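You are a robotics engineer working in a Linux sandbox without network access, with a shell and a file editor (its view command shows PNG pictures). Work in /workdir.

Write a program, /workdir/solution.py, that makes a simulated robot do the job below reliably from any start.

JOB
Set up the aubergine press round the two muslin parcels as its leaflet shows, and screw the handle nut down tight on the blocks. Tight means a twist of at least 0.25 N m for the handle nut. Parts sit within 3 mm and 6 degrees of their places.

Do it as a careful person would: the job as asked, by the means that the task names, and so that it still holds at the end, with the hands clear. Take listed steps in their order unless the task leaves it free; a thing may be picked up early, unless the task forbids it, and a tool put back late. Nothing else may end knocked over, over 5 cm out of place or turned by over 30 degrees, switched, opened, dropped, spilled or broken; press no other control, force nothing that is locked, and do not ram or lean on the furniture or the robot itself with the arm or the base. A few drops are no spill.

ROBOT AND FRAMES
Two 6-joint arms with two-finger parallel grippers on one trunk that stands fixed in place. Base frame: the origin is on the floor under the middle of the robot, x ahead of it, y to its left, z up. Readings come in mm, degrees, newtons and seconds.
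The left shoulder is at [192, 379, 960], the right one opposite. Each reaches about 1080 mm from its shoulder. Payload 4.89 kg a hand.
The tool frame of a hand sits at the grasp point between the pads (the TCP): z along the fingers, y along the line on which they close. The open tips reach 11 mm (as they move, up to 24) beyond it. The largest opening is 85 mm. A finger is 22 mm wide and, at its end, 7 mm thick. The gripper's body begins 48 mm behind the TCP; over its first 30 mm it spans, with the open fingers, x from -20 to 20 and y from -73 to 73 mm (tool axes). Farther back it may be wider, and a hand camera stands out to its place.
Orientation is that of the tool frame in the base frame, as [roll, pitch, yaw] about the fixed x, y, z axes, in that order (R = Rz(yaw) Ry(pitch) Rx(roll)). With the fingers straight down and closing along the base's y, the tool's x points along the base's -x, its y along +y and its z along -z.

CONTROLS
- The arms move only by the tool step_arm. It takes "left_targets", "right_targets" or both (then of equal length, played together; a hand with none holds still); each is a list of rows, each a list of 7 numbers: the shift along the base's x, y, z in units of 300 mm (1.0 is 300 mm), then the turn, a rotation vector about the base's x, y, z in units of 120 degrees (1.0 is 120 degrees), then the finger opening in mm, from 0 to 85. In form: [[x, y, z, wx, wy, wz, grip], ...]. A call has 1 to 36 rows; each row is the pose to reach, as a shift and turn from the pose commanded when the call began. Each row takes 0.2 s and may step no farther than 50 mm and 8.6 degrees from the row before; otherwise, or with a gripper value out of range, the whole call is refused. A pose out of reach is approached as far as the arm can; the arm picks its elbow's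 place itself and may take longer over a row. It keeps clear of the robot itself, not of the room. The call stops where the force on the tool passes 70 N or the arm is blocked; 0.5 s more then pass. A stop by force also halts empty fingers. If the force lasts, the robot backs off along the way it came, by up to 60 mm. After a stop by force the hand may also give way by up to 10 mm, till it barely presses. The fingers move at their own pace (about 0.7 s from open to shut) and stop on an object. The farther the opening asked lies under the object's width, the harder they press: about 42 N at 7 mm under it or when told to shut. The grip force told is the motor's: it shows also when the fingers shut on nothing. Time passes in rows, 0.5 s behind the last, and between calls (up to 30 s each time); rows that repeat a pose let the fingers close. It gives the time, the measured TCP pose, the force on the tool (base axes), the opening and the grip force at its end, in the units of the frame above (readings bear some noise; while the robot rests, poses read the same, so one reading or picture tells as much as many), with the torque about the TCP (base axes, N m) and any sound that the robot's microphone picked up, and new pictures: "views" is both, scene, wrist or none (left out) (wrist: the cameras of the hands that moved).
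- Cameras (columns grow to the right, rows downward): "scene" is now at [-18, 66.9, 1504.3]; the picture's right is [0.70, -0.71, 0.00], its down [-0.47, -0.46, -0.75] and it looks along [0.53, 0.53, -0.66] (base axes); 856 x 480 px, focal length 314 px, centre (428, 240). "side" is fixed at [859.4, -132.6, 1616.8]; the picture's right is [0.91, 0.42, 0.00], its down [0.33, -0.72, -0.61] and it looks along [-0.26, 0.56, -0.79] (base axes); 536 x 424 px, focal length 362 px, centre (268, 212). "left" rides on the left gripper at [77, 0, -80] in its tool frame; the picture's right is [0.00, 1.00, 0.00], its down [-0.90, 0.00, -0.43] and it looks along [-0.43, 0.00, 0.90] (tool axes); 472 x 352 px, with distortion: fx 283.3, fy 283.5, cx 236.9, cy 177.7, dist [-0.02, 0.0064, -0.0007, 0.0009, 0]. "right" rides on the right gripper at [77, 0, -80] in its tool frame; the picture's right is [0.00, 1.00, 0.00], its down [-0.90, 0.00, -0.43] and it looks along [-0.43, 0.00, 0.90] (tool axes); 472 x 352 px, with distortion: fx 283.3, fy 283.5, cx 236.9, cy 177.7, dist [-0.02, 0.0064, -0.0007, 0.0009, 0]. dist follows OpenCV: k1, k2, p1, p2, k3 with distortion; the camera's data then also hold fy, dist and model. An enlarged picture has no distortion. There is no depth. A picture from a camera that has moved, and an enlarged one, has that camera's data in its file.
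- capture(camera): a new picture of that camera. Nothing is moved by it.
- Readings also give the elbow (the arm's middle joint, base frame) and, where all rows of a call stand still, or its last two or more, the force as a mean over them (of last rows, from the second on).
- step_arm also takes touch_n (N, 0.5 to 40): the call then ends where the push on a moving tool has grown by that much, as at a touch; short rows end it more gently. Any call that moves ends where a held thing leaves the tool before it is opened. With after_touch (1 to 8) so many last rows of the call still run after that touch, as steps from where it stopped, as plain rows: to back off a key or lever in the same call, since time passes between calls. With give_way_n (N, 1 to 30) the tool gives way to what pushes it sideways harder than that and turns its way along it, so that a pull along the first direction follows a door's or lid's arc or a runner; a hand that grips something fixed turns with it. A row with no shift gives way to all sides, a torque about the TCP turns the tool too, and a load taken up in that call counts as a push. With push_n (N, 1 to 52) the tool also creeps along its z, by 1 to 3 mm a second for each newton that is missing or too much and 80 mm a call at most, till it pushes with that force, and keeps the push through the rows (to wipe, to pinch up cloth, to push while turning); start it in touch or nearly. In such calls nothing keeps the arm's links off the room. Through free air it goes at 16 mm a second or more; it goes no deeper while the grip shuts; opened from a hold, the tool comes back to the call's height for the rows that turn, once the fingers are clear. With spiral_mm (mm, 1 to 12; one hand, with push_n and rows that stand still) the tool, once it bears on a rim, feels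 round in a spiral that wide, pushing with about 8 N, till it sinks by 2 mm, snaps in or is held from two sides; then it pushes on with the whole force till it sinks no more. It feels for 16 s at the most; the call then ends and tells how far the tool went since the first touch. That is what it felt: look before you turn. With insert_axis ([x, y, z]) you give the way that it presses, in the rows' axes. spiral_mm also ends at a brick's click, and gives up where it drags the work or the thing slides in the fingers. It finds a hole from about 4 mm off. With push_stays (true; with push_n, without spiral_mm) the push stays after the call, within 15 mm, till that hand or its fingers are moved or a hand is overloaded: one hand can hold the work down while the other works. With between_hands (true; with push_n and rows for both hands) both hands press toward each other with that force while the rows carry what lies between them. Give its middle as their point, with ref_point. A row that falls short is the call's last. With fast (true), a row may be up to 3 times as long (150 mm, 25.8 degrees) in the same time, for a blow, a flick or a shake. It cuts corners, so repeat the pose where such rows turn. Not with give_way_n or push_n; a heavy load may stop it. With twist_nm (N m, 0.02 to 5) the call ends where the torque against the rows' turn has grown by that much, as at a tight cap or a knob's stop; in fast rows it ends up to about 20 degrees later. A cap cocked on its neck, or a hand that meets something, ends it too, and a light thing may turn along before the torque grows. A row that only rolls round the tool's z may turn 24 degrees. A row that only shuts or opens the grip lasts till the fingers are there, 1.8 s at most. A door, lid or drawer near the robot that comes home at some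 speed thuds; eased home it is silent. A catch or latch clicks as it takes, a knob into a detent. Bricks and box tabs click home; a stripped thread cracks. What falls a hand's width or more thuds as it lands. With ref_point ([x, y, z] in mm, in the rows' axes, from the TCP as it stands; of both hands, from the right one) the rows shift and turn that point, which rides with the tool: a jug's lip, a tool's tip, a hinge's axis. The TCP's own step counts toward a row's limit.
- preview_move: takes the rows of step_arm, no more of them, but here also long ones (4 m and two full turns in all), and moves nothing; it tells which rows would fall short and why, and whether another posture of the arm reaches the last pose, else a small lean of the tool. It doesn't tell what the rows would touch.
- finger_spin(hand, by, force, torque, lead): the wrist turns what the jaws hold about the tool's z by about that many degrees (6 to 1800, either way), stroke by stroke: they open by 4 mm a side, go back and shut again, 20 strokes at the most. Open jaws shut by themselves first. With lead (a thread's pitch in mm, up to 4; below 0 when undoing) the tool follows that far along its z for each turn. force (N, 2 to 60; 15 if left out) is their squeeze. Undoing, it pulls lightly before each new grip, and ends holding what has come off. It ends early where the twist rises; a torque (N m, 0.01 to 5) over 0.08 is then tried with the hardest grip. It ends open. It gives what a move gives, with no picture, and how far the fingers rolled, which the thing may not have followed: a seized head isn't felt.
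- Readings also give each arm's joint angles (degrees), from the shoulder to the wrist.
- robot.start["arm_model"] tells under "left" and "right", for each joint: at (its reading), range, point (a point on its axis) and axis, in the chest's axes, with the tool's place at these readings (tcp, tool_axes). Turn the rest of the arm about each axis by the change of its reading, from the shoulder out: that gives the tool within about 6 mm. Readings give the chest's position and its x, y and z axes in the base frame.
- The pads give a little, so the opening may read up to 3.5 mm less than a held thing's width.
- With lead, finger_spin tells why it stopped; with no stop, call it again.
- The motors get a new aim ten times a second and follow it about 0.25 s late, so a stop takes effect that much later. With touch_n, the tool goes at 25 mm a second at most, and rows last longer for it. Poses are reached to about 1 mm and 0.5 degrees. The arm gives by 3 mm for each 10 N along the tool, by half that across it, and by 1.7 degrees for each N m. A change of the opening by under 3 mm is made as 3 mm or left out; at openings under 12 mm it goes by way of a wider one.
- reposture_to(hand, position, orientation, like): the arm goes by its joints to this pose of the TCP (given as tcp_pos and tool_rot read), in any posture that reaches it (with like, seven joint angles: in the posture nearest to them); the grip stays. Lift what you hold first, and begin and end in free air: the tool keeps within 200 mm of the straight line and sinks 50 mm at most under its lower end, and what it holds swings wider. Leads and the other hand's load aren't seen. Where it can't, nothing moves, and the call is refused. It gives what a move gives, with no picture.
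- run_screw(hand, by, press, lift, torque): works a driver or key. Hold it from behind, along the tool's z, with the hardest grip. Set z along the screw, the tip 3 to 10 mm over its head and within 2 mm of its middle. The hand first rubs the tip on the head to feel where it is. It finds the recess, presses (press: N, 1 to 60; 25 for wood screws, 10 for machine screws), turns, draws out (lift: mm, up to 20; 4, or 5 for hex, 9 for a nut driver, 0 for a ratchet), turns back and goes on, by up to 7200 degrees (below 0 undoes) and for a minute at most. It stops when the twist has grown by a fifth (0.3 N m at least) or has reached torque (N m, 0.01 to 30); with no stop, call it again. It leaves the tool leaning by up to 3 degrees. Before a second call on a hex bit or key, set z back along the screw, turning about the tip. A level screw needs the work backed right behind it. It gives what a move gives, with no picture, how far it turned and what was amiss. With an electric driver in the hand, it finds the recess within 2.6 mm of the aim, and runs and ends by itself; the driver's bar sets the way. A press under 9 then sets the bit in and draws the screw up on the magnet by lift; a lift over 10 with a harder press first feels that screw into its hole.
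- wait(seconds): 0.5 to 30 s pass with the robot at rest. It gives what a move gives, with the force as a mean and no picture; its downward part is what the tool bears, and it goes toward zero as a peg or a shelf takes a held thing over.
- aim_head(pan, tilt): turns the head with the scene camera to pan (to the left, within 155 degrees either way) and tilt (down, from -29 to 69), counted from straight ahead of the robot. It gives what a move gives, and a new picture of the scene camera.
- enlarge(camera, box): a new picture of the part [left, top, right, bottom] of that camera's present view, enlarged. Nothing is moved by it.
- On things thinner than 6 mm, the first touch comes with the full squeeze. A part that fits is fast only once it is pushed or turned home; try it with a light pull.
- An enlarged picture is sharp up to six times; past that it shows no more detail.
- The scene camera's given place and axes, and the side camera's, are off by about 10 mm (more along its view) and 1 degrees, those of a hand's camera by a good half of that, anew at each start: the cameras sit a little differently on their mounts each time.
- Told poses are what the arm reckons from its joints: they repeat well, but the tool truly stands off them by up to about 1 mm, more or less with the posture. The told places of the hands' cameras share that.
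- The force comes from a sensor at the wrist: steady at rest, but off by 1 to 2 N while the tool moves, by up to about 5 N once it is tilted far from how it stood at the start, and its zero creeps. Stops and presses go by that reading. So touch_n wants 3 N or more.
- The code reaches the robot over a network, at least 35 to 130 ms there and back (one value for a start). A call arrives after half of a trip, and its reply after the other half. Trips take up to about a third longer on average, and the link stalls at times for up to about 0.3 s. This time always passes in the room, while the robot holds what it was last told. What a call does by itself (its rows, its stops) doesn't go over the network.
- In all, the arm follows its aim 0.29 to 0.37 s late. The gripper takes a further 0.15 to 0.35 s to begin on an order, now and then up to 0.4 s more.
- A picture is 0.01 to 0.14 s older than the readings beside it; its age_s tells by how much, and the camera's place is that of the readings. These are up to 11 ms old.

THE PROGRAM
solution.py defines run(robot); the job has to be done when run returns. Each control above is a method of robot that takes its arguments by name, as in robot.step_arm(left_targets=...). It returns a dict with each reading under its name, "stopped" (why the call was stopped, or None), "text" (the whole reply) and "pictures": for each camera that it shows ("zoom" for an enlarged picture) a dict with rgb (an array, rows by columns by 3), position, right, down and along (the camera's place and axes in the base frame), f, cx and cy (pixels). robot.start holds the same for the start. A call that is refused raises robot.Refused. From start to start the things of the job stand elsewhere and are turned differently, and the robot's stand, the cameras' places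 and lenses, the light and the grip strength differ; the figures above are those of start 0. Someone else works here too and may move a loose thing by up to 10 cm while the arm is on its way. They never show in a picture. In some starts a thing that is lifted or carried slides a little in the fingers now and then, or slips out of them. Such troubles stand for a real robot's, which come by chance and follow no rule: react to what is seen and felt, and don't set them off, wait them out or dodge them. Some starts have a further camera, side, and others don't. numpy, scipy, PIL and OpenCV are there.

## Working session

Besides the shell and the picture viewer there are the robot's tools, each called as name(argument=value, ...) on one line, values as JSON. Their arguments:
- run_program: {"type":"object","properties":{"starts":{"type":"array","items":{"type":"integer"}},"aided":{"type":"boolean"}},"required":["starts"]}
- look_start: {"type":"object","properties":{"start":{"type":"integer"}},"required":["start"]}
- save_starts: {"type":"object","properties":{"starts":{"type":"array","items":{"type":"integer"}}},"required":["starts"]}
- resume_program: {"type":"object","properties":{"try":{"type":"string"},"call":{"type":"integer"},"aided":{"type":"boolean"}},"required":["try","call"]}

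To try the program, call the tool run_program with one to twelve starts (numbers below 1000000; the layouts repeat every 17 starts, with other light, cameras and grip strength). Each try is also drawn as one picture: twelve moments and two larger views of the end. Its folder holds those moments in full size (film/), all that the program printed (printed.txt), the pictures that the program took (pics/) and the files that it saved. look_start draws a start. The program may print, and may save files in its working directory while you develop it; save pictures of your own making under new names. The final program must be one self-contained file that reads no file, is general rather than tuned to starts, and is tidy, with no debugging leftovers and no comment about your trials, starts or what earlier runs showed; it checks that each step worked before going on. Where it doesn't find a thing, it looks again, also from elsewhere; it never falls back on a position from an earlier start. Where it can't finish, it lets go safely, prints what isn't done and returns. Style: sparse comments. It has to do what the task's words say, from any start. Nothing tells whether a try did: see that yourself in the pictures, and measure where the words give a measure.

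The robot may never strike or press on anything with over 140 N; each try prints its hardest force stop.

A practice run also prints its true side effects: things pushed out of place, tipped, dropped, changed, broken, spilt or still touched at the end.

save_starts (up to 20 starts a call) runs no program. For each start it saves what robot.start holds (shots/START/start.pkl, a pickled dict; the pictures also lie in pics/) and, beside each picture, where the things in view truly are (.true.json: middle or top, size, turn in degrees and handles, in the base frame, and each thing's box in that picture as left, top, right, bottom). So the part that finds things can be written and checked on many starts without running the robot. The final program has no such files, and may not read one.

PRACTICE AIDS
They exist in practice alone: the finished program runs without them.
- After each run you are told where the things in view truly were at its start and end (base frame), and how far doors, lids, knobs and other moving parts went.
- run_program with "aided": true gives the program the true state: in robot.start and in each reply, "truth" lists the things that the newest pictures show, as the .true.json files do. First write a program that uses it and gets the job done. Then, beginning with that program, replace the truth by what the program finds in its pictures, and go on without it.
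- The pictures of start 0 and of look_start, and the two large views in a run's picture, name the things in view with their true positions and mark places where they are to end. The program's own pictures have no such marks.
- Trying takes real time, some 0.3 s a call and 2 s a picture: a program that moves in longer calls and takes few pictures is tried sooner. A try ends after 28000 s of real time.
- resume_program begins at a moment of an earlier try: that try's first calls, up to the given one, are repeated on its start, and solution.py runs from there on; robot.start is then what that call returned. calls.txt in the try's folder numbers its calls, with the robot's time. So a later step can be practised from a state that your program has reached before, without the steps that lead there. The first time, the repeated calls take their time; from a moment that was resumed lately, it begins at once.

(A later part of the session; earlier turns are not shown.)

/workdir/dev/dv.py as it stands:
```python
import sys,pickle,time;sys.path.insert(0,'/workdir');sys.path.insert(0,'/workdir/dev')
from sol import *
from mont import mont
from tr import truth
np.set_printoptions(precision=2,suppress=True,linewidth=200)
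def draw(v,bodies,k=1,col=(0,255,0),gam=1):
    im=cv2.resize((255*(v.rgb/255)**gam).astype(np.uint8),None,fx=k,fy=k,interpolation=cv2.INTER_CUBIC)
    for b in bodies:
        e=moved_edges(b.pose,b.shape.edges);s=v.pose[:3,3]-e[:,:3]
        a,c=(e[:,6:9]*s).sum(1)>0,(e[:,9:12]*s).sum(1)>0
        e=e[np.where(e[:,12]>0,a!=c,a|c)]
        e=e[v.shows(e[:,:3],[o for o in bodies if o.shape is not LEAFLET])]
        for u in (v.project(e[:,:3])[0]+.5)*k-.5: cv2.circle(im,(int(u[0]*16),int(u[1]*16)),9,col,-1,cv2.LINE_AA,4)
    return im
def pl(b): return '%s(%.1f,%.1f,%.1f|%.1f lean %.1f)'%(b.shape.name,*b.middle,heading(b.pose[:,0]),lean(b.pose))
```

```bash
cd /workdir; cat src/d_arm.py src/e_grasps.py
```

```text
# ---------------------------------------------------------------- arms

UPPER_ARM, FOREARM, WRIST_SIDE, WRIST_LINK, HAND_LENGTH = 425.0, 392.0, 134.0, 100.0, 242.0
Posture = namedtuple("Posture", "swing bend roll wrist forearm")


def spin_and_tilt(pose):
    """Splits a tool's orientation into a spin about the vertical and a tilt from it."""
    axis = np.cross(-UP, pose[:3, 2])
    tilt = axis / max(norm(axis), 1e-9) * np.degrees(np.arctan2(norm(axis), -pose[2, 2]))
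    return heading((turn(*-tilt) @ pose @ DOWN)[:, 0]), tilt


class Arm:
    def __init__(self, robot, name):
        self.robot, self.name = robot, name
        self.side = 1 if name == "left" else -1
        self.shoulder = np.add(robot.start["chest position"], robot.start["arm_model"][name]["point"][0])
        self.mount, self.cast, self.calibrated = np.eye(4), (-12, 10), False
        self.load, self.offset = None, np.zeros(3)
        self.read(robot.start)
        self.opening = min(85.0, self.width)

    def read(self, reply):
        self.pose = shift(*(self.offset + reply[self.name + "_tcp_pos"]))
        self.pose[:3, :3] = Rotation.from_euler("xyz", reply[self.name + "_tool_rot"], degrees=True).as_matrix()
        self.force = np.array(reply[self.name + "_force"])
        self.torque = np.array(reply[self.name + "_torque"])
        self.width = reply[self.name + "_gripper_width"]
        self.squeeze = reply[self.name + "_gripper_force"]
        self.stopped = reply["stopped"]

    def posture(self, pose, bend=20.0):
        """The elbow-up posture for a tool pose, or None if it is out of reach."""
        along = pose[:3, 2]
        wrist = pose[:3, 3] - HAND_LENGTH * along
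        out = wrist - self.shoulder
        if norm(out[:2]) < 330:
            return None
        swing = np.radians(heading(out)) + self.side * np.arcsin(WRIST_SIDE / norm(out[:2]))
        ahead, beside = np.array([np.cos(swing), np.sin(swing), 0]), np.array([-np.sin(swing), np.cos(swing), 0])
        link = np.cross(along, beside)
        link /= norm(link)
        span = np.hypot((out - WRIST_LINK * link) @ ahead, (out - WRIST_LINK * link)[2])
        cosine = (span ** 2 - UPPER_ARM ** 2 - FOREARM ** 2) / (2 * UPPER_ARM * FOREARM)
        roll = np.degrees(np.arctan2(np.cross(pose[:3, 0], link) @ along, -link @ pose[:3, 0]))
        if not -0.85 < cosine < np.cos(np.radians(bend)) or abs(roll) > 185 - bend:
            return None
        joint = wrist - WRIST_LINK * link
        return Posture(np.degrees(swing), np.degrees(np.arccos(cosine)), roll,
                       wrist, joint + self.side * 127 * beside)

    def between(self, a, b, length=45.0, angle=8.0):
        """Poses from a to b, turning the way that the wrist's range allows."""
        (spin_a, tilt_a), (spin_b, tilt_b) = spin_and_tilt(a), spin_and_tilt(b)
        spin = wrap(spin_b - spin_a)
        ends = [self.posture(pose, 5.0) for pose in (a, b)]
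        if all(ends):
            rough = ends[1].swing - ends[1].roll - ends[0].swing + ends[0].roll
            spin = rough + wrap(spin - rough)
        count = max(1, int(np.ceil(max(norm(b[:3, 3] - a[:3, 3]) / length,
                                       np.hypot(spin, norm(tilt_b - tilt_a)) / angle))))
        return [shift(*(a[:3, 3] + t * (b - a)[:3, 3])) @ turn(*(tilt_a + t * (tilt_b - tilt_a)))
                @ turn(z=spin_a + t * spin) @ DOWN for t in np.arange(1, count + 1) / count]

    def play(self, poses, opening=None, **options):
        """Runs through the poses, a row each, until the end or a stop."""
        self.opening = self.opening if opening is None else float(np.clip(opening, 0, 85))
        poses = list(poses)
        while poses:
            rows = []
            for pose in poses[:36]:
                rotation = Rotation.from_matrix(pose[:3, :3] @ self.pose[:3, :3].T).as_rotvec(degrees=True)
                if rows and norm(rotation) > 170:
                    break
                rows.append([*(pose - self.pose)[:3, 3] / 300, *rotation / 120, self.opening])
            del poses[:len(rows)]
            self.read(self.robot.step_arm(**{self.name + "_targets": rows}, **options))
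            if self.stopped:
                return False
        return True

    def move(self, *targets, opening=None, length=45.0, rest=1, **options):
        poses = [self.pose]
        for target in targets:
            poses += self.between(poses[-1], target, length)
        return self.play(poses[1:] + poses[-1:] * rest, opening, **options)

    def lower(self, target, straight, slow=5.0, touch=6.0):
        """Goes to the target, straight down from that height and slowly at the end; stops at a touch."""
        above = raised(target, min(straight, self.pose[2, 3] - target[2, 3]))
        near = raised(target, min(slow, above[2, 3] - target[2, 3]))
        self.play(self.between(self.pose, above, 5.0, 2.0) + [above] + self.between(above, near, 5.0)
                  + self.between(near, target, 1.8) + [target], touch_n=touch)

    def feel_in(self):
        """Searches in a spiral for the seat of what the hand holds."""
        rows = [[0] * 6 + [self.opening]] * 2
        self.read(self.robot.step_arm(**{self.name + "_targets": rows}, push_n=8, spiral_mm=3, insert_axis=[0, 0, -1]))

    def rise(self, height):
        self.move(raised(self.pose, min(height, 15)), raised(self.pose, height), length=18)

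    def roll(self, angle, step=22.5, **options):
        """Turns the tool about its own axis; clockwise is positive for a hand that points down."""
        count = int(np.ceil(abs(angle) / step))
        rows = [[0, 0, 0, *self.pose[:3, 2] * angle * (k + 1) / count / 120, self.opening] for k in range(count)]
        self.read(self.robot.step_arm(**{self.name + "_targets": rows}, **options))
        return not self.stopped

    def grip(self, opening):
        self.play([self.pose] * 3, opening)

    @property
    def held(self):
        return Body(self.load.shape, self.pose @ self.load.pose)

    @property
    def gripping(self):
        return self.squeeze > 5 and self.width > self.opening + 2

    def look(self, points=None):
        """A view from the hand's camera, enlarged to fit the points."""
        if points is None:
            picture = self.robot.capture(camera=self.name)["pictures"][self.name]
        else:
            local = apply(inv(self.pose @ CAMERA @ self.mount), points)
            pixels = local[:, :2] / np.maximum(local[:, 2:], 1) * HAND_FOCAL + HAND_PICTURE / 2
            low, high = np.clip(pixels.min(0) - 12, 0, HAND_PICTURE), np.clip(pixels.max(0) + 12, 0, HAND_PICTURE)
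            half = HAND_PICTURE / 2 * np.clip(((high - low) / HAND_PICTURE).max(), 0.22, 0.98)
            middle = np.clip((low + high) / 2, half, HAND_PICTURE - half)
            picture = self.robot.enlarge(camera=self.name, box=np.r_[middle - half, middle + half].tolist())["pictures"]["zoom"]
        view = View(picture, self.mount, self.width, self.cast)
        self.offset += (view.tool - self.pose)[:3, 3]
        self.pose = view.tool
        return view

    def clearance(self, pose, obstacles, opening=None, limit=30.0):
        """The free space round the hand and the wrist; negative where they would hit or fall short."""
        posture = self.posture(pose, 12.0)
        if posture is None:
            return -100.0
        hand = Body(gripper(round(self.opening if opening is None else opening)), pose)
        joints = np.array([posture.wrist, posture.forearm, (posture.wrist + posture.forearm) / 2])
        gaps = [limit, apply(pose, hand.shape.corners)[:, 2].min() + 3 - TABLE, joints[:, 2].min() - 70 - TABLE]
        for body in obstacles:
            gaps += [hand.gap(body, limit), body.distance(joints).min() - 70]
        return min(gaps)

    def viewpoints(self, target, distance, obstacles, aim=(0, 0)):
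        """All free tool poses that have the target at that distance, aim degrees off the picture's middle."""
        poses = []
        for yaw, pitch in product(range(0, 360, 20), (-40, -25, -10, 5, 20, 35)):
            attitude = turn(z=yaw) @ turn(y=pitch) @ DOWN
            sight = apply(attitude @ CAMERA @ turn(*aim), (0, 0, distance))
            pose = shift(*(target - sight)) @ attitude
            high = apply(pose, gripper(85).corners)[:, 2].min() > TABLE + 135
            if high and self.posture(pose, 28.0) and self.clearance(pose, obstacles, 85) >= 25:
                poses.append(pose)
        return poses

    def route(self, target, obstacles):
        """Waypoints of a free way to the target: straight, or up, across and down, or else by a random search."""
        def room(pose):
            gap = self.clearance(pose, obstacles, limit=16.0)
            if self.load is not None:
                load = Body(self.load.shape, pose @ self.load.pose)
                gap = min([gap, load.heights[0] - TABLE - 20] + [load.gap(body, 16.0) for body in obstacles])
            return gap

        def free(*stops):
            return all(room(p) >= needed for a, b in zip(stops, stops[1:]) for p in self.between(a, b, 15.0, 6.0))

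        needed = min(15.0, room(self.pose) - 1, room(target) - 1)
        top = max(self.pose[2, 3], target[2, 3])
        for height in (None, top, top + 35, top + 70, top + 110, top + 160):
            way = [] if height is None else [raised(p, height - p[2, 3]) for p in (self.pose, target)]
            if free(self.pose, *way, target):
                return [*way, target]
        trees, random = ([[self.pose]], [[target]]), np.random.default_rng(0)
        for k in range(600):
            own, other = trees[k % 2], trees[1 - k % 2]
            way = own[random.integers(len(own))]
            turning = self.between(way[-1], other[0][0])
            pose = (turning[random.integers(len(turning))] if random.random() < 0.5 else way[-1]).copy()
            pose[:3, 3] = way[-1][:3, 3] + random.uniform((-90, -80, 0), (60, 80, 70)) * random.choice((0.4, 1))
            if free(way[-1], pose):
                own.append([*way, pose])
                rest = min(other, key=lambda w: norm((w[-1] - pose)[:3, 3]))
                if free(pose, rest[-1]):
                    way = (own[-1] + rest[::-1])[::1 - 2 * (k % 2)]
                    for i in range(len(way) - 2, 0, -1):
                        if free(way[i - 1], way[i + 1]):
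                            del way[i]
                    return way[1:]
        raise Trouble(f"the {self.name} arm has no free way")

    def travel(self, target, obstacles, opening=None):
        self.move(*self.route(target, obstacles), opening=opening, rest=2)
        if self.stopped or norm((self.pose - target)[:3, 3]) > 6:
            raise Trouble(f"the {self.name} arm didn't arrive ({self.stopped})")


# ---------------------------------------------------------------- parts and grasps

Grasp = namedtuple("Grasp", "pose width cost")
Plan = namedtuple("Plan", "cost arm body start grasp opening goal")
Step = namedtuple("Step", "shape places")
Entry = namedtuple("Entry", "outward hover straight drop")
Part = namedtuple("Part", "count sure entry grasps rests flips")


def pinches(tips, yaw, tilt, width, cost=0.0):
    """Both ways round to have the fingertips at a point of a part, closing along its y turned by yaw."""
    pose = shift(*tips) @ turn(z=yaw) @ turn(y=tilt) @ DOWN @ shift(z=-tip_reach(width))
    return [Grasp(pose @ turn(z=roll), width, cost + abs(tilt) / 10) for roll in (0, 180)]


def grasps_for(shape):
    """A positive tilt leans the hand toward the x that goes with the closing direction."""
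    grasps = []
    for side in (-1, 1):
        if shape is STAVE:
            for tilt in (0, 10, 20, 30, 38)[side < 0:]:
                grasps += pinches((-13 * side * np.tan(np.radians(tilt)), 0, 83), 0, side * tilt, 12)
            for tilt in (45, 60):
                grasps += pinches((0, 0, 78), 0, side * tilt, 12, 3)
            for tilt in (0, 15, 30, 40, 50, 60)[side < 0:]:
                back = 11 * np.cos(np.radians(tilt)) - 5 if tilt >= 30 else -tilt / 5
                grasps += pinches((0, side * back, 78), 90, side * tilt, 32, 4)
        elif shape is PARCEL:
            for offset, tilt in ((19, 12), (18, 20), (17.5, 30)):
                grasps += pinches((side * offset, 24.7, 32), 0, side * tilt, 34.5)
        elif shape is HOOP:
            for yaw, tilt in product(range(0, 360, 15), (0, 10)[side < 0:]):
                grasps += pinches(apply(turn(z=yaw), (0, 59, 9 + tilt / 5)), yaw, side * tilt, 16, tilt / 5)
        elif shape is BOARD:
            for tilt in (0, 7, 14)[side < 0:]:
                grasps += pinches((0, 24.6, 22.5 + tilt / 10), 90, side * tilt, 12.4, tilt / 5)
            for tilt in (0, 15, 30):
                grasps += pinches((side * 17, 24.6, 13 + tilt / 6), 0, side * tilt, 12, 5)
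        elif shape is BLOCK:
            for tilt in (0, 10, -10, 20, -20):
                grasps += pinches((side * 4, 0, 14), 0, tilt, 72)
            for tilt in (35, 45, 55):
                grasps += pinches((side, 0, 13), 0, side * tilt, 72)
            for tilt in (0, 12, 24, -12):
                grasps += pinches((0, side * 21, 14), 90, side * tilt, 20, 1.0)
        else:
            for tilt in (0, 8)[side < 0:]:
                grasps += pinches((0, 0, 13 + tilt / 5), 0, side * tilt, 29.5, tilt / 4)
    return grasps


def part(shape, count, sure, entry, falls=(), flip=None):
    """What the job needs to know of a kind of part: falls turn it onto its other sides, flip onto itself."""
    centred = shift(*-shape.middle)
    rests = [raised(fall @ centred, -Body(shape, fall @ centred).heights[0]) for fall in falls]
    flips = [] if flip is None else [inv(centred) @ flip @ centred]
    return shape, Part(count, sure, Entry(*entry), grasps_for(shape), [np.eye(4), *rests], [np.eye(4), *flips])


KIT = dict([part(PARCEL, 2, 0.56, (25, 22, 10, 0)),
            part(STAVE, 8, 0.36, (12, 32, 20, 0), (turn(x=90), turn(y=90)), turn(y=180)),
            part(HOOP, 1, 0.44, (0, 55, 50, 7)),
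            part(BOARD, 2, 0.38, (8, 50, 44, 0)),
            part(BLOCK, 2, 0.54, (8, 28, 20, 0), (turn(y=90),), turn(y=180)),
            part(NUT, 1, 0.22, (0, 26, 20, 0))])
ROUND = (HOOP, NUT)
NUT_START, NUT_SEAT = 134.6, 123.5


def leaflet_steps():
    """Each step's shape with its equally good places in the pan's frame."""
    def turns(pose, step):
        return [pose @ turn(z=yaw) for yaw in range(0, 360, step)]
    steps = [Step(PARCEL, [turn(z=yaw) @ shift(0, 0.6, PLATFORM)]) for yaw in (0, 180)]
    steps += [Step(STAVE, turns(turn(z=yaw) @ at(SLOT_RADIUS, 0, SLOT_FLOOR, 90), 180)) for yaw in range(0, 360, 45)]
    steps += [Step(HOOP, turns(shift(z=96.5), 15))]
    steps += [Step(BOARD, [at(0, 0, 77.5, yaw)]) for yaw in (0, 180)]
    steps += [Step(BLOCK, turns(shift(x, 0, 99.5), 180)) for x in (-SEAT_OFFSET, SEAT_OFFSET)]
    return steps + [Step(NUT, turns(shift(z=NUT_START), 15))]


def misfit(body, goals):
    """How far a body's middle is off the nearest of the goals, and by what angle."""
    errors = [(body.middle - apply(goal, body.shape.middle), norm(untwist(inv(goal) @ body.pose)[3:])) for goal in goals]
    offset, angle = min(errors, key=lambda error: error[1])
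    return offset, lean(body.pose) if body.shape in ROUND else angle


def strain(arm, pose, rise):
    """A cost for a pose near the arm's limits; infinite if it, or the pose above it, is out of reach."""
    low = pose[2, 2] < -0.45 and arm.posture(pose, 16.0)
    high = low and arm.posture(raised(pose, rise), 16.0)
    if not high:
        return np.inf
    return max(0, 40 - min(low.bend, high.bend)) / 8 + max(0, abs(low.roll) - 110) / 40


def strains(arms, shape, poses):
    """The cost of holding a part at each pose, by each arm, with each grasp."""
    return np.array([[[strain(arm, pose @ grasp.pose, 60) + grasp.cost / 2 for grasp in KIT[shape].grasps]
                      for arm in arms] for pose in poses])


def twins(body):
    return [body.pose @ flip for flip in KIT[body.shape].flips]


def best_plan(arms, body, goals, obstacles, shunned):
    """The cheapest way for one arm to take a part and set it at one of the goals, or None."""
    starts, best = twins(body), None
    costs = strains(arms, body.shape, starts)[:, None] + strains(arms, body.shape, goals)
    for index in np.argsort(costs, axis=None)[:400]:
        start, goal, arm, grasp = np.unravel_index(index, costs.shape)
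        start, goal, arm, grasp = starts[start], goals[goal], arms[arm], KIT[body.shape].grasps[grasp]
        cost = costs.flat[index]
        if cost >= (best.cost if best else np.inf):
            break
        setting = arm.clearance(goal @ grasp.pose, obstacles, min(85, grasp.width + 4), 6.0)
        for play in (16, 12, 7) if setting >= 0 else ():
            opening = min(85, grasp.width + play)
            taking = arm.clearance(start @ grasp.pose, obstacles, opening, 6.0)
            if taking > 2:
                cost += (28 - taking - setting - play) / 4 + shunned[arm, id(grasp)]
                if best is None or cost < best.cost:
                    best = Plan(cost, arm, body, start, grasp, opening, goal)
                break
    return best


def relay_plan(arms, body, spots, goals, obstacles, shunned):
    """A plan that stands a part on one of the spots so that it can go on to a goal from there, or None."""
    stops = [at(*spot, TABLE, yaw) @ shift(*-body.shape.middle[:2]) for spot in spots
             for yaw in range(0, body.shape.period, 30)]
    if not stops:
        return None
    costs = strains(arms, body.shape, stops)
    there, onward = (strains(arms, body.shape, poses).min(0) + costs for poses in (twins(body), goals))
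    costs = there.min((1, 2)) + onward.min((1, 2))
    found = []
    for k in np.argsort(costs)[:40]:
        if costs[k] >= min([cost for cost, _ in found], default=np.inf) - 1:
            break
        first = best_plan(arms, body, [stops[k]], obstacles, shunned)
        second = first and best_plan(arms, Body(body.shape, stops[k]), goals, obstacles, Counter())
        if second:
            found.append((first.cost + second.cost, first))
    return min(found, key=lambda option: option[0])[1] if found else None
```

```bash
cd /workdir; cat src/f_job.py
```

```text
# ---------------------------------------------------------------- the bench

class Bench:
    """Knows where things are, and looks for them."""

    def __init__(self, robot):
        self.robot = robot
        self.arms = [Arm(robot, name) for name in HANDS]
        self.pan = self.leaflet = self.frame = None
        self.loose, self.built, self.views, self.refuted = [], {}, [], []

    def bodies(self, *without):
        known = (self.pan, self.leaflet, *self.loose, *self.built.values())
        return [body for body in known if body is not None and body not in without]

    def missing(self, shape):
        return KIT[shape].count - sum(body.shape is shape for body in self.bodies())

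    @property
    def ready(self):
        return [arm for arm in self.arms if arm.calibrated]

    def park(self, arm):
        """Draws an arm back toward its shoulder, on its own side of the pan."""
        bearing = 0 if self.pan is None else heading(self.pan.middle - arm.shoulder)
        place = shift(*arm.shoulder[:2]) @ turn(z=np.clip(bearing + 32 * arm.side, -25, 25)) @ shift(470, 0, 1080)
        if norm((place - arm.pose)[:3, 3]) > 60:
            arm.travel(place @ DOWN, self.bodies())

    def employ(self, arm):
        for other in self.arms:
            if other is not arm:
                self.park(other)

    def head_views(self):
        yield View(self.robot.start["pictures"]["scene"])
        for arm in self.arms:
            self.park(arm)
        for pan in (0, 40, -40):
            yield View(self.robot.aim_head(pan=pan, tilt=40)["pictures"]["scene"])
        if "side" in self.robot.start["pictures"]:
            yield View(self.robot.capture(camera="side")["pictures"]["side"])

    def find_press(self, first=0):
        for view in islice(self.head_views(), first, None):
            centre = spot_pan(view, (750, 0), 750)
            if centre is not None:
                self.pan, self.leaflet = Body(PAN, at(*centre, TABLE)), spot_leaflet(view, centre)
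                if self.leaflet is not None:
                    break
        if self.pan is None:
            raise Trouble("the pan isn't in sight")
        centre = self.pan.pose[:2, 3]
        self.leaflet = self.leaflet or Body(LEAFLET, at(*centre, TABLE, heading(centre) - 90) @ shift(y=190))
        self.frame = at(*centre, TABLE, heading(self.leaflet.pose[:, 0]))

    def calibrate(self, arm):
        """Finds the hand camera's mount and the pan from six views of it."""
        poses = []
        for distance, *aim in ((250, 0, 0), (330, 10, 22), (330, 10, -22), (250, 0, 0), (380, -14, 0), (300, 14, 0)):
            options = arm.viewpoints(self.pan.pose[:3, 3] + 25 * UP, distance, self.bodies(), aim)
            options = [p for p in options if (p @ CAMERA)[2, 2] < -0.72]
            if options:
                poses.append(max(options, key=lambda p: -0.01 * lean(p) + min(
                    [2.0] + [norm(p[:3, :3] - q[:3, :3]) for q in poses])))
        if len(poses) < 5:
            return
        self.employ(arm)
        sightings = []
        for pose in 3 * sorted(poses, key=lambda p: arm.posture(p).roll):
            arm.travel(pose, self.bodies(), opening=85)
            view = arm.look(apply(self.pan.pose, prism(arc(115), 0, 30)))
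            pan = sight_pan(view, self.pan.pose[:2, 3])
            if pan is None:
                centre = spot_pan(arm.look(), self.pan.pose[:2, 3], 250)
                self.pan.pose = self.pan.pose if centre is None else at(*centre, TABLE)
                continue
            self.pan.pose = at(*pan.pose[:2, 3], TABLE)
            sightings = [*sightings, (view, pan)][-len(poses):]
            result = solve_mount(sightings) if len(sightings) == len(poses) else None
            if result is not None:
                (arm.mount, self.pan.pose), arm.cast, arm.calibrated = result, table_colour(sightings), True
                log("cal", arm.name, untwist(arm.mount), self.pan)
                return

    def views_of(self, spot):
        """Three views of a spot on the table, from different sides."""
        target, views = np.r_[spot[:2], TABLE + 50], []
        arm = min(self.ready, key=lambda a: norm(a.shoulder - target))
        self.employ(arm)
        options = arm.viewpoints(target, 400, self.bodies(), (8, 0)) or arm.viewpoints(target, 520, self.bodies(), (8, 0))
        outward = np.sign(apply(inv(self.frame), target)[0]) or 1
        for x, y in ((-95, -160), (105, -90), (5, 80))[:len(options)]:
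            eye, now = target + self.frame[:3, :3] @ (outward * x, y, 0), arm.posture(arm.pose, 5)
            costs = [norm((p @ CAMERA)[:2, 3] - eye[:2]) + 0.4 * abs(arm.posture(p).roll - (now.roll if now else 0))
                     for p in options]
            arm.travel(options.pop(np.argmin(costs)), self.bodies(), opening=85)
            views.append(arm.look())
        self.views = (self.views + views)[-9:]
        return views

    def gather(self, views, spot, shapes, fallen):
        """Adds the missing parts of these shapes that the views show round a spot."""
        found = []
        for shape in filter(self.missing, shapes):
            for rest in KIT[shape].rests[:None if fallen else 1]:
                for body in search(shape, views, spot, 280, rest=rest, count=KIT[shape].count + 3):
                    fit(body, views, on_level(body, height=3), windows=(3, 2, 1.5))
                    found.append((likeness(body, rest, views) / KIT[shape].sure, body))
        for merit, body in sorted(found, key=lambda candidate: -candidate[0]):
            if merit > 1 and self.missing(body.shape) and sum(norm(body.middle - p) < 8 for p in self.refuted) < 2:
                if all(body.gap(other) > -2.5 for other in self.bodies(self.leaflet)):
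                    settle(body, views, self.bodies())
                    self.loose.append(body)
                    log("found", body, merit, view=views[0] if fallen else None, bodies=[body])

    def survey(self):
        for x, shapes in ((-265, (STAVE, HOOP)), (265, (PARCEL, BOARD, BLOCK, NUT))):
            spot = apply(self.frame, (x, 30, 0))
            views = self.views_of(spot)
            self.gather(views, spot, shapes if views else (), False)
            if views and any(map(self.missing, shapes)):
                self.gather(views, spot, shapes, True)

    def look_round(self, spot):
        """Looks afresh at everything round a spot."""
        views = self.views_of(spot)
        if not views:
            return
        if norm((self.pan.middle - spot)[:2]) < 180:
            self.find_pan(views)
        for body in list(self.loose):
            showing = [v for v in views if v.frames(apply(body.pose, body.shape.corners)).all()]
            if len(showing) > 1 and support(body, showing, self.bodies(body)) < 0.4:
                self.loose.remove(body)
                log("gone", body)
        self.gather(views, spot, KIT, True)

    def seek(self, shape):
        """Searches the table until no part of that shape is missing."""
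        for x, y in ((-265, 30), (265, 30), (0, -40), (-330, 220), (330, 220), (-480, -40), (480, -40)):
            if self.missing(shape):
                self.look_round(apply(self.frame, (x, y, 0)))

    def find_pan(self, views):
        def merit(pan):
            built = [Body(b.shape, pan.pose @ inv(self.pan.pose) @ b.pose) for b in self.built.values()]
            fit(pan, views, on_level(pan), built, (3, 2, 1.5, 1))
            spout = np.mean([is_red(v, apply(pan.pose, box(-6, 6, -99, -92, 22, 23))) for v in views])
            return support(pan, views, built) + 0.1 * spout
        guesses = [self.pan, *search(PAN, views, self.pan.middle, 150, TABLE, count=2)]
        pans = [Body(PAN, guess.pose @ turn(z=yaw)) for guess in guesses for yaw in range(0, 360, 45)]
        best, pan = max(((merit(pan), pan) for pan in pans), key=lambda option: option[0])
        log("find_pan", pan, best, view=views[0], bodies=[pan])
        if best > 0.45:
            self.move_press(pan.pose)

    def move_press(self, pose):
        for body in self.built.values():
            body.pose = pose @ inv(self.pan.pose) @ body.pose
        self.pan.pose = pose

    def check_press(self, view, others=()):
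        pan, others = Body(PAN, self.pan.pose), [*self.built.values(), *others]
        fit(pan, [view], on_level(pan, 2, 1), others, (2, 1.5, 1, 0.8))
        log("pan", untwist(inv(self.pan.pose) @ pan.pose)[[0, 1, 5]], support(pan, [view], others), view=view, bodies=[pan] + others)
        if support(pan, [view], others) < 0.42:
            raise Lost(self.pan)
        self.move_press(pan.pose)

    def free_spots(self, shape):
        """Places on the bare table, near the pan, where a part can stand."""
        reach = norm((shape.corners - shape.middle)[:, :2], axis=1).max() + 12
        patch, spots = np.vstack([prism(arc(r, 10), TABLE, TABLE) for r in (reach / 2, reach)]), []
        grid = ground(self.pan.middle, 240, 20, TABLE + 10).reshape(-1, 3)
        room = np.min([body.distance(grid) for body in self.bodies()], axis=0)
        for spot in sorted(grid[room > reach + 15, :2], key=lambda p: norm(p - self.pan.middle[:2]) + 0.3 * norm(p)):
            table, other = bare_table(patch + np.r_[spot, 0], self.views, self.bodies())
            if (table > 0).all() and other.sum() < 0.08 * table.sum() and all(norm(spot - s) > 45 for s in spots):
                spots.append(spot)
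        return spots[:10]


# ---------------------------------------------------------------- the job

STEPS = leaflet_steps()
TWIST_AIM, TWIST_ENOUGH = 0.44, 0.3


class Job(Bench):
    def __init__(self, robot):
        super().__init__(robot)
        self.surveyed = self.tight = False
        self.doubts, self.shunned, self.plan = [], Counter(), None

    def goals(self, k):
        """The poses of step k's part; a block's run through the two boards' seats as these lie."""
        shape, places = STEPS[k]
        if shape is BLOCK:
            seats = [apply(inv(self.pan.pose) @ board.pose, [(x, 24.6, 0) for x in (-SEAT_OFFSET, SEAT_OFFSET)])
                     for board in self.built.values() if board.shape is BOARD]
            a, b = (pair[abs(pair[:, 0] - places[0][0, 3]).argmin()] for pair in seats)
            places = [at((a[0] + b[0]) / 2, 0, places[0][2, 3], heading(a - b) + yaw) for yaw in (-90, 90)]
        return [raised(self.pan.pose @ place, KIT[shape].entry.drop) for place in places]

    def choose(self, k):
        """The plan for step k that leaves the easiest parts for the like steps after it, and whether it is direct."""
        shape, goals = STEPS[k].shape, self.goals(k)
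        if all(body.shape is not shape for body in self.loose):
            self.seek(shape)
        bodies = [body for body in self.loose if body.shape is shape]
        later = [j for j, step in enumerate(STEPS) if step.shape is shape and j != k and j not in self.built]
        taking = [strains(self.ready, shape, twins(body)).min(0) for body in bodies]
        setting = [strains(self.ready, shape, self.goals(j)).min(0) for j in later]
        costs = np.array([[min((a + b).min(), 10) for b in setting] for a in taking]).reshape(len(bodies), len(later))
        options = []
        for i, body in enumerate(bodies):
            rest = np.delete(costs, i, 0)
            plan = best_plan(self.ready, body, goals, self.bodies(body), self.shunned)
            options.append((rest[linear_sum_assignment(rest)].sum() + (plan.cost if plan else 14), body, plan))
        for _, body, plan in sorted(options, key=lambda option: option[0]):
            if plan is not None:
                return plan, True
            plan = relay_plan(self.ready, body, self.free_spots(shape), goals, self.bodies(body), self.shunned)
            if plan is not None:
                return plan, False
        self.doubts += [body.middle for body in bodies[:1]] + [self.pan.middle]
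        raise Trouble(f"no {shape.name} can be brought to its place")

    def take(self, plan):
        arm, body, grasp = plan.arm, plan.body, plan.grasp
        body.pose, others = plan.start, self.bodies(body, self.leaflet)

        def look():
            view, before = arm.look(apply(body.pose, body.shape.corners)), body.middle
            fit(body, [view], on_level(body), others)
            log("look", body, body.middle - before, support(body, [view], others), view=view, bodies=[body])
            return support(body, [view], others), norm(body.middle - before)

        def give_up():
            arm.rise(60)
            self.loose.remove(body)
            self.refuted.append(body.middle)
            raise Lost(body)

        self.employ(arm)
        hover = 22 + body.heights[1] - apply(body.pose @ grasp.pose, gripper(round(grasp.width)).corners)[:, 2].min()
        arm.travel(raised(body.pose @ grasp.pose, hover), self.bodies(), plan.opening)
        first, _ = look()
        if first < 0.45:
            give_up()
        target = body.pose @ grasp.pose
        arm.lower(raised(target, -1.0 if body.shape is BOARD else 0), hover - 10)
        log("down", untwist(inv(target) @ arm.pose), arm.force, arm.stopped)
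        second, moved = look()
        if second < 0.6 * first or moved > 3 or arm.pose[2, 3] > target[2, 3] + 2.5:
            give_up()
        arm.grip(grasp.width - 8)
        log("grip", arm.width, arm.squeeze, arm.force)
        if not arm.gripping or abs(arm.width + 0.5 - grasp.width) > 3:
            arm.grip(plan.opening)
            give_up()
        self.loose.remove(body)
        arm.load = Body(body.shape, inv(arm.pose) @ body.pose)
        arm.rise(50)
        self.check_hold(arm, arm.look(apply(arm.held.pose, body.shape.corners)))

    def check_hold(self, arm, view, others=()):
        """Measures how the part lies in the fingers now."""
        if not arm.gripping:
            raise Trouble(f"the {arm.load.shape.name} slipped out")
        tips, body = arm.pose @ shift(z=15), arm.held
        fit(body, [view], in_fingers(body, arm.pose, 0.2, 0.3), others, (2, 1.5, 1, 0.8))
        tries = [(support(body, [view], others) + 0.1, body)]
        for slide, sink, swing in product((0, -6, 6), (0, 6), (0, -8, 8)) if tries[0][0] < 0.95 else ():
            body = Body(body.shape, tips @ shift(slide, 0, sink) @ turn(y=swing) @ inv(tips) @ arm.held.pose)
            fit(body, [view], in_fingers(body, arm.pose, 3, 3), others, (3, 2, 1.2, 0.8))
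            tries.append((support(body, [view], others), body))
        merit, body = max(tries, key=lambda option: option[0])
        log("hold", untwist(inv(arm.held.pose) @ body.pose), tries[0][0] - 0.1, *["SLID %.2f" % merit][:body is not tries[0][1]], arm.width, view=view, bodies=[body])
        arm.load.pose = inv(arm.pose) @ body.pose

    def let_go(self, arm):
        body = arm.held
        arm.grip(arm.width + 7)
        arm.load = None
        arm.rise(60)
        return body

    def set_down(self, arm, goal):
        """Stands the held part on the table or a tray."""
        arm.travel(raised(goal @ inv(arm.load.pose), 35), self.bodies())
        self.check_hold(arm, arm.look(apply(arm.held.pose, arm.load.shape.corners)))
        arm.lower(raised(goal @ inv(arm.load.pose), -3), 25, slow=8, touch=5)
        log("set_down", untwist(inv(goal) @ arm.held.pose), arm.force, arm.stopped)
        if not arm.gripping or arm.held.pose[2, 3] > goal[2, 3] + 3:
            arm.rise(30)
            raise Trouble("the part didn't come down on the table")
        body = self.let_go(arm)
        body.pose = shift(*(body.pose - goal)[:2, 3]) @ goal
        self.loose.append(body)

    def look_at_press(self, arm):
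        view = arm.look(np.vstack([apply(self.pan.pose, prism(arc(95), 0, 30)), apply(arm.held.pose, arm.load.shape.corners)]))
        self.check_hold(arm, view, self.built.values())
        self.check_press(view, [arm.held])
        return view

    def put(self, arm, k, goal):
        """Seats the held part as step k asks and lets go of it."""
        shape, entry, place = STEPS[k].shape, KIT[STEPS[k].shape].entry, inv(self.pan.pose) @ goal
        outward = self.pan.pose[:3, :2] @ apply(place, shape.middle)[:2]
        outward *= entry.outward / max(norm(outward), 1)

        def target():
            return self.pan.pose @ place @ inv(arm.load.pose)

        arm.travel(shift(*outward) @ raised(target(), entry.hover), self.bodies())
        self.look_at_press(arm)
        for attempt in range(4):
            if arm.clearance(target(), self.bodies(), arm.width + 3) < -1.5:
                raise Trouble(f"the {shape.name} lies badly in the fingers")
            arm.lower(raised(target(), 0 if entry.drop else -2.5), entry.straight, 18 if shape in (STAVE, NUT) else 8)
            log("set", untwist(inv(target()) @ arm.pose), arm.force, arm.torque, arm.stopped)
            if attempt and arm.gripping and (arm.pose - target())[2, 3] > 2.4:
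                arm.feel_in()
                log("spiral", untwist(inv(target()) @ arm.pose), arm.force, arm.stopped)
            view, body = self.look_at_press(arm), arm.held
            height = misfit(body, [self.pan.pose @ place])[0][2]
            if height < 2.4 and not entry.drop:
                body.pose = raised(body.pose, -height)
                fit(body, [view], on_level(body, 1, 1), self.built.values(), (2, 1.5, 1, 0.8))
                arm.load.pose = inv(arm.pose) @ body.pose
            offset, angle = misfit(body, [self.pan.pose @ place])
            log("seat", offset, angle, "height", height)
            if height < 2.4 and norm(offset[:2]) < 1.5 + 0.3 * attempt and angle < 3.5:
                self.built[k] = Body(shape, raised(self.let_go(arm).pose, -entry.drop))
                return
            arm.rise(6)
            self.look_at_press(arm)
        raise Trouble(f"the {shape.name} doesn't go into its place")

    def inspect(self, arm, k):
        """Checks the part just set, and the others of its kind; what sits wrong counts as loose again."""
        view = arm.look(apply(self.pan.pose, prism(arc(90), 0, 110)))
        self.check_press(view)
        for j, body in list(self.built.items()):
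            if body.shape is not STEPS[k].shape:
                continue
            seen, others = Body(body.shape, body.pose), self.bodies(body, self.leaflet)
            fit(seen, [view], on_level(seen, height=0.3, tilt=0.5), others)
            sure = support(seen, [view], others)
            offset, angle = misfit(seen, [self.pan.pose @ place for place in STEPS[j].places])
            wrong = norm(offset[:2]) > 2.6 or offset[2] > 3 or angle > 5
            log("placed" if j == k else "  other", j, offset, angle, sure, *["WRONG"][:int(wrong)], view=view if j == k else None, bodies=[seen])
            if j == k and sure < 0.4:
                raise Lost(self.built.pop(j))
            if j == k or sure > 0.7:
                body.pose = seen.pose
                if wrong:
                    self.loose.append(self.built.pop(j))
        if k not in self.built:
            raise Trouble(f"the {STEPS[k].shape.name} sits wrong")

    def grip_nut(self, arm, nut):
        """Takes the hub between the bar's arms, with the wrist wound back."""
        grasp = KIT[NUT].grasps[0]

        def target():
            return at(*self.pan.pose[:2, 3], nut.pose[2, 3], heading(nut.pose[:, 0])) @ grasp.pose

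        for _ in range(2):
            posture = arm.posture(raised(target(), 28), 8.0)
            if posture is None or posture.roll > 15:
                nut.pose = nut.pose @ turn(z=180)
        above, now = raised(target(), 28), arm.posture(arm.pose, 5.0)
        if now and posture and norm((arm.pose - above)[:3, 3]) < 8 and lean(arm.pose) < 2:
            arm.roll(arm.posture(above, 8.0).roll - now.roll)
        else:
            arm.travel(above, self.bodies(), grasp.width + 13)
        view, others = arm.look(apply(self.pan.pose, prism(arc(90), 0, 150))), self.bodies(nut, self.leaflet)
        self.check_press(view)
        tries = [Body(NUT, nut.pose @ turn(z=yaw)) for yaw in range(-90, 90, 10)]
        for seen in tries:
            fit(seen, [view], on_level(seen, 1, 5, 1), others, (3, 1.5, 1))
        seen = max(tries, key=lambda body: support(body, [view], others))
        log("nut", untwist(inv(nut.pose) @ seen.pose), seen.pose[2, 3] - TABLE, support(seen, [view], others), view=view, bodies=[seen])
        if support(seen, [view], others) < 0.4:
            raise Trouble("the nut isn't seen on the spindle")
        nut.pose = seen.pose
        arm.lower(target(), 24, slow=0)
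        if arm.pose[2, 3] > target()[2, 3] + 3:
            raise Trouble("the fingers don't get down to the nut's hub")
        arm.grip(grasp.width - 9)
        if not arm.gripping or abs(arm.width - grasp.width) > 3:
            raise Trouble("the fingers have no hold on the nut")

    def pull_tight(self, arm, zero):
        """Turns on in small steps, reading the twist at rest; gives the greatest."""
        twists = [0.0]
        for count in range(28):
            posture = arm.posture(arm.pose, 5.0)
            if max(twists) >= TWIST_AIM or posture is None or posture.roll > 160 or count > 10 > 70 * max(twists):
                break
            arm.play([arm.pose @ turn(z=angle) for angle in (1.5, 3, 3, 3)], twist_nm=0.5)
            twists.append(arm.torque[2] - zero)
        log("tight", np.array(twists), arm.width, arm.stopped)
        return max(twists)

    def screw_down(self):
        nut = self.built[len(STEPS) - 1]
        poses = [at(*nut.pose[:3, 3], yaw) @ KIT[NUT].grasps[0].pose for yaw in (0, 120, 240)]
        arm = min(self.ready, key=lambda a: min(strain(a, pose, 28) for pose in poses))
        self.employ(arm)
        twists = []
        for _ in range(30):
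            self.grip_nut(arm, nut)
            zero, hold = arm.torque[2], inv(arm.pose) @ nut.pose
            if not arm.roll(min(180, 130 - arm.posture(arm.pose, 5.0).roll), 15, push_n=4, twist_nm=0.15):
                twists.append(self.pull_tight(arm, zero))
            nut.pose = arm.pose @ hold
            log("turn", nut.pose[2, 3] - TABLE, arm.force, arm.torque, zero, arm.stopped)
            arm.grip(arm.width + 13)
            arm.rise(28)
            if twists and twists[-1] >= TWIST_AIM or sum(twist >= TWIST_ENOUGH for twist in twists) > 1:
                if nut.pose[2, 3] - TABLE > NUT_SEAT + 4:
                    raise Trouble("the nut binds above the blocks")
                self.tight = True
                return
        raise Trouble("the nut doesn't come tight")

    def free_hand(self, arm):
        """After a trouble: stands what the hand still holds where it is safe, and lifts the hand."""
        arm.read(self.robot.wait(seconds=0.5))
        if arm.load is None:
            arm.grip(max(arm.opening, arm.width + 10))
        elif not arm.gripping:
            self.doubts.append(arm.held.middle)
            arm.load = None
        if arm.pose[2, 3] < TABLE + 230:
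            arm.rise(40)
        if arm.load is not None:
            shape, start = arm.load.shape, self.plan.start
            goals = [start] if Body(shape, start).heights[0] < TRAY + 1 else []
            goals += [at(*spot, TABLE, yaw) @ shift(*-shape.middle[:2]) for spot in self.free_spots(shape)
                      for yaw in range(0, 360, 45)]
            goals = [goal for goal in goals if strain(arm, goal @ inv(arm.load.pose), 60) < 5
                     and arm.clearance(goal @ inv(arm.load.pose), self.bodies(), arm.width + 7) > 0
                     and all(Body(shape, goal).gap(body) > 1 for body in self.bodies())]
            if not goals:
                raise Trouble(f"there is no place for the {shape.name}")
            self.shunned[arm, "set down"] += 1
            self.set_down(arm, goals[5 * (self.shunned[arm, "set down"] - 1) % len(goals)])

    def advance(self):
        """Does the next thing that is still to do."""
        todo = [k for k in range(len(STEPS)) if k not in self.built]
        if self.frame is None or not self.ready:
            self.find_press(first=int(self.frame is not None))
            for arm in self.arms:
                self.calibrate(arm)
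            if not self.ready:
                raise Trouble("no hand camera gets a good look at the pan")
        elif not self.surveyed:
            self.survey()
            self.surveyed = True
            for shape in KIT:
                self.seek(shape)
        elif self.doubts:
            self.look_round(self.doubts.pop())
        elif todo:
            self.plan, direct = self.choose(todo[0])
            arm = self.plan.arm
            log("plan", todo[0], self.plan.body, arm.name, lean(self.plan.grasp.pose), self.plan.grasp.width, self.plan.opening, self.plan.cost, "direct" if direct else "RELAY %s" % self.plan.goal[:2, 3])
            self.shunned[arm, id(self.plan.grasp)] += 1
            self.take(self.plan)
            if direct:
                self.put(arm, todo[0], self.plan.goal)
                self.inspect(arm, todo[0])
                self.shunned.clear()
            else:
                self.set_down(arm, self.plan.goal)
        else:
            self.screw_down()

    def work(self):
        """Works until the press is tight or one step has failed too often."""
        failures, trouble = Counter(), None
        for _ in range(120):
            if self.tight or failures[len(self.built)] > 8:
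                break
            try:
                for arm in self.arms if trouble else ():
                    self.free_hand(arm)
                trouble = None
                checkpoint(self)
                self.advance()
            except (Trouble, self.robot.Refused) as error:
                trouble = error
                failures[len(self.built)] += 1
                log("TROUBLE", str(error)[:200])
                if isinstance(error, Lost):
                    self.doubts.append(error.body.middle)
        return trouble

    def finish(self):
        """Lets go of anything still held, on whatever lies under it, and draws the arms back."""
        for arm in self.arms:
            for action in (self.free_hand, self.put_down_here, self.park):
                try:
                    action(arm)
                except (Trouble, self.robot.Refused) as error:
                    print("While clearing the hands:", error)

    def put_down_here(self, arm):
        if arm.load is not None:
            arm.lower(raised(arm.pose, TABLE - 2 - arm.held.heights[0]), 400, touch=5)
            self.let_go(arm)


def run(robot):
    job = Job(robot)
    trouble = job.work()
    job.finish()
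    if job.tight:
        print("The press is set up and its nut is tight.")
    else:
        todo = Counter(step.shape.name for k, step in enumerate(STEPS) if k not in job.built)
        print("Not done:", *(f"{count} x {name} to set," for name, count in todo.items()), "the nut to tighten.")
        print("The last trouble:", trouble)
```

```bash
cd /workdir; cat dev/rec.py dev/build.sh dev/ed.py dev/tt.py dev/mv.py; ls runs | tail -20
```

```text
import pickle, time as _time
from PIL import Image
class Rec:
    """Dev wrapper: records pictures."""
    def __init__(s,r): s.r=r; s.Refused=r.Refused; s.start=r.start; s.pics=[]; s.tag=''; s.last=r.start; s.n=0; s.logs=[]; s.k=0; s.calls=[]
    def __getattr__(s,k):
        f=getattr(s.r,k)
        def g(**kw):
            s.n+=1
            o=f(**kw)
            if 'left_tcp_pos' in o: s.last=o
            s.calls.append((s.n,k,kw,{a:b for a,b in o.items() if a not in('pictures','truth')}))
            if o.get('truth'): s.truth=o['truth']
            if o.get('stopped') and 'as much as was asked' not in o['stopped']: log('  STOP',o['stopped'][:150])
            if k not in('capture','enlarge'):
                snd=[l for l in o['text'].split('\n') if 'sound' in l.lower() or 'heard' in l.lower()]
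                if snd: log('  SOUND',*snd)
            else:
                c=kw['camera']; s.pics.append(dict(pic=list(o['pictures'].values())[0],cam=c,tag=s.tag,n=s.n,wide=k=='capture' and c in HANDS,truth=o.get('truth'),w=s.last.get(c+'_gripper_width')))
            return o
        return g
    def save(s,**extra):
        pickle.dump(dict(pics=s.pics,logs=s.logs,calls=s.calls,**extra),open('rec.pkl','wb'))
np.set_printoptions(precision=2,suppress=True,linewidth=200)
def pl(b): return '%s(%.1f,%.1f,%.1f|%.1f lean %.1f)'%(b.shape.name,*b.middle,heading(b.pose[:,0]),lean(b.pose))
SH={s.name:s for s in (PAN,LEAFLET,STAVE,HOOP,PARCEL,BOARD,BLOCK,NUT)}
def pk(b): return b and (b.shape.name,b.pose.copy())
def unpk(t): return t and Body(SH[t[0]],t[1])
def draw(v,bodies,k=1,col=(0,255,0)):
    im=cv2.resize(v.rgb.astype(np.uint8),None,fx=k,fy=k,interpolation=cv2.INTER_CUBIC)
    for b in bodies:
        e=moved_edges(b.pose,b.shape.edges); e=e[facing(e,v.pose[:3,3])[0]]
        e=e[v.shows(e[:,:3],[o for o in bodies if o.shape is not LEAFLET])]
        for u in (v.project(e[:,:3])[0]+.5)*k-.5: cv2.circle(im,(int(u[0]*16),int(u[1]*16)),9,col,-1,cv2.LINE_AA,4)
    return im
REC=None
def log(tag,*a,view=None,bodies=()):
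    o=[pl(x) if isinstance(x,Body) else '%.2f'%x if isinstance(x,(float,np.floating)) else x[:24] if isinstance(x,str) and x.startswith('stopped in row') and tag!='  STOP' else x for x in a]
    with open('log.txt','a') as f: print('%4d %4.0fs'%(REC.n,REC.last['time']),tag,*o,file=f)
    if view is not None:
        REC.logs.append(dict(tag=tag,n=REC.n,pic=len(REC.pics)-1,bodies=[pk(b) for b in bodies]))
        Image.fromarray(draw(view,bodies)).save('v%04d_%s.jpg'%(REC.n,tag.split()[0]),quality=92)
def checkpoint(J):
    pickle.dump(dict(n=REC.n,start={x:REC.start[x] for x in REC.start if x!='truth'},pan=pk(J.pan),leaflet=pk(J.leaflet),loose=[pk(b) for b in J.loose],built={k:pk(b) for k,b in J.built.items()},
        arms=[(a.mount,a.cast,a.calibrated,a.opening) for a in J.arms],st={a:getattr(J,a) for a in('frame','surveyed','refuted','doubts')},
        views=[(p['pic'],p['cam'],p['w']) for p in REC.pics if p.get('wide')][-9:]),open('ck%04d.pkl'%REC.n,'wb'))
    log('=== ck',len(J.built))
def restore(robot,path):
    global REC
    D=pickle.load(open(path,'rb'))
    REC=Rec(robot); REC.start=D['start']; REC.n=D['n']; J=Job(REC); REC.last=D['start']
    J.pan,J.leaflet=unpk(D['pan']),unpk(D['leaflet']); J.loose=[unpk(b) for b in D['loose']]; J.built={k:unpk(b) for k,b in D['built'].items()}
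    J.__dict__.update(D['st'])
    r=REC.wait(seconds=0.5)
    for a,t in zip(J.arms,D['arms']): a.mount,a.cast,a.calibrated,a.opening=t; a.read(r)
    A={a.name:a for a in J.arms}
    J.views=[View(p,A[c].mount,w,A[c].cast) for p,c,w in D['views']]
    REC.pics=[dict(pic=p,cam=c,w=w,wide=True,n=0,tag='',truth=None) for p,c,w in D['views']]
    return J
def judge(T):
    p=[t for t in T if 'pan' in t['name']]
    if not p: return 'no pan'
    P=at(*p[0]['centre'][:2],TABLE,p[0]['yaw'])@shift(0,8.5,0); o={}
    N={'muslin parcel':(PARCEL,(0,25.1,26)),'basket stave':(STAVE,(0,0,50)),'steel hoop':(HOOP,(0,0,9.5)),'half board':(BOARD,(0,26.6,13)),'pressing block':(BLOCK,(0,0,12)),'handle nut':(NUT,(0,0,18.25))}
    for t in T:
        if t['name'] in N:
            sh,c=N[t['name']]; G=[P@g for s in STEPS if s.shape is sh for g in s.places]
            if sh is NUT: G=[P@shift(z=NUT_SEAT)]
            d=min(norm(apply(g,c)-t['centre']) for g in G)
            a=0 if sh in ROUND else min(abs(wrap(heading(g[:,0])-t['yaw'])) for g in G if norm(apply(g,c)-t['centre'])<d+.1)
            o.setdefault(sh.name[:6],[]).append('%.1f/%.0f'%(d,max(a,t['tilt'])))
    return '; '.join(k+' '+' '.join(v) for k,v in o.items())
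def drive(J):
    import traceback
    try:
        t=J.work()
        try:
            a=min(J.ready,key=lambda a:norm((a.pose-J.pan.pose)[:3,3])); a.rise(60); REC.truth=None; v=a.look(apply(J.pan.pose,prism(arc(100),0,150))); log('end',view=v,bodies=[J.pan,*J.built.values()])
            if REC.truth: print(judge(REC.truth)); log('JUDGE',judge(REC.truth))
        except Exception as e: print('judge',repr(e))
        J.finish()
        print('tight' if J.tight else 'NOT DONE %s'%t,len(J.built),'t=%.0f'%REC.last['time'],[l.split('TROUBLE')[1].strip()[:44] for l in open('log.txt') if 'TROUBLE' in l])
    except Exception: print(traceback.format_exc()[-900:])
    finally: REC.save(arms={a.name:(a.mount,a.cast) for a in J.arms})
def run(robot):
    global REC
    if RESUME: return drive(restore(robot,RESUME))
    REC=Rec(robot); drive(Job(REC))
RESUME=None
#!/bin/bash
# build.sh [extra test file]
cd /workdir; cat src/[a-y]_*.py > dev/sol.py; cat dev/sol.py $1 > solution.py
def sub(f,a,b):
    f='/workdir/'+f; s=open(f).read(); assert s.count(a)==1,(f,s.count(a),a); open(f,'w').write(s.replace(a,b))
def cut(f,a,b,new):
    f='/workdir/'+f; s=open(f).read(); i=s.index(a); j=s.index(b,i) if b else len(s); open(f,'w').write(s[:i]+new+s[j:])
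A,B,C,D,E,F=['src/'+n+'.py' for n in('a_shapes','b_vision','c_search','d_arm','e_grasps','f_job')]
# estimate vs truth for logged bodies
from dv import *
import glob
SH={s.name:s for s in (PAN,LEAFLET,STAVE,HOOP,PARCEL,BOARD,BLOCK,NUT)}
N={'stave':'basket stave','hoop':'steel hoop','parcel':'muslin parcel','half board':'half board','block':'pressing block','handle nut':'handle nut','pan':'red press pan'}
def load(r): return pickle.load(open(glob.glob('/workdir/runs/'+r+'*')[0]+'/rec.pkl','rb'))
def view(D,L):
    p=D['pics'][L['pic']]; m,c=D['arms'][p['cam']]; return View(p['pic'],m,p['w'],c)
def tru(D,L,b):
    T=[t for t in D['pics'][L['pic']]['truth'] or [] if t['name']==N[b.shape.name]]
    return min(T,key=lambda t:norm(t['centre']-b.middle),default=None)
if __name__=='__main__':
    D=load(sys.argv[1])
    for L in D['logs']:
        if int(sys.argv[2])<=L['n']<=int(sys.argv[3]) and L['tag']!='pan':
            n,P=L['bodies'][0]; b=Body(SH[n],P); t=tru(D,L,b)
            if t: print(L['n'],L['tag'],n,'est-true',(b.middle-t['centre'])@P[:3,:3],'lean %.1f true %d'%(lean(P),t['tilt']),'yaw %.1f'%wrap(heading(P[:,0])-t['yaw'],180))
import sys,glob;sys.path.insert(0,'/workdir/dev')
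from mont import *
d=glob.glob('/workdir/runs/'+sys.argv[1]+'*')[0]; a,b=int(sys.argv[2]),int(sys.argv[3]); pat=sys.argv[4] if len(sys.argv)>4 else ''
F=[f for f in sorted(glob.glob(d+'/v*.jpg')) if a<=int(f.split('/v')[-1][:4])<=b and any(p in f.split('/')[-1] for p in pat.split(','))]
ims=[]
for f in F:
    im=np.array(Image.open(f)); cv2.putText(im,f.split('/')[-1][1:-4],(4,16),0,.55,(255,255,0),2); ims.append(im)
mont(ims,min(len(ims),3 if len(ims)<=9 else 4))
006_start7
007_start0
007_start7
008_start18
008_start19
008_start20
008_start21
008_start22
008_start25
008_start26
008_start27
009_start11
010_start11
011_start11
012_start11
013_start11
014_start1
014_start9
015_start1
015_start9
```

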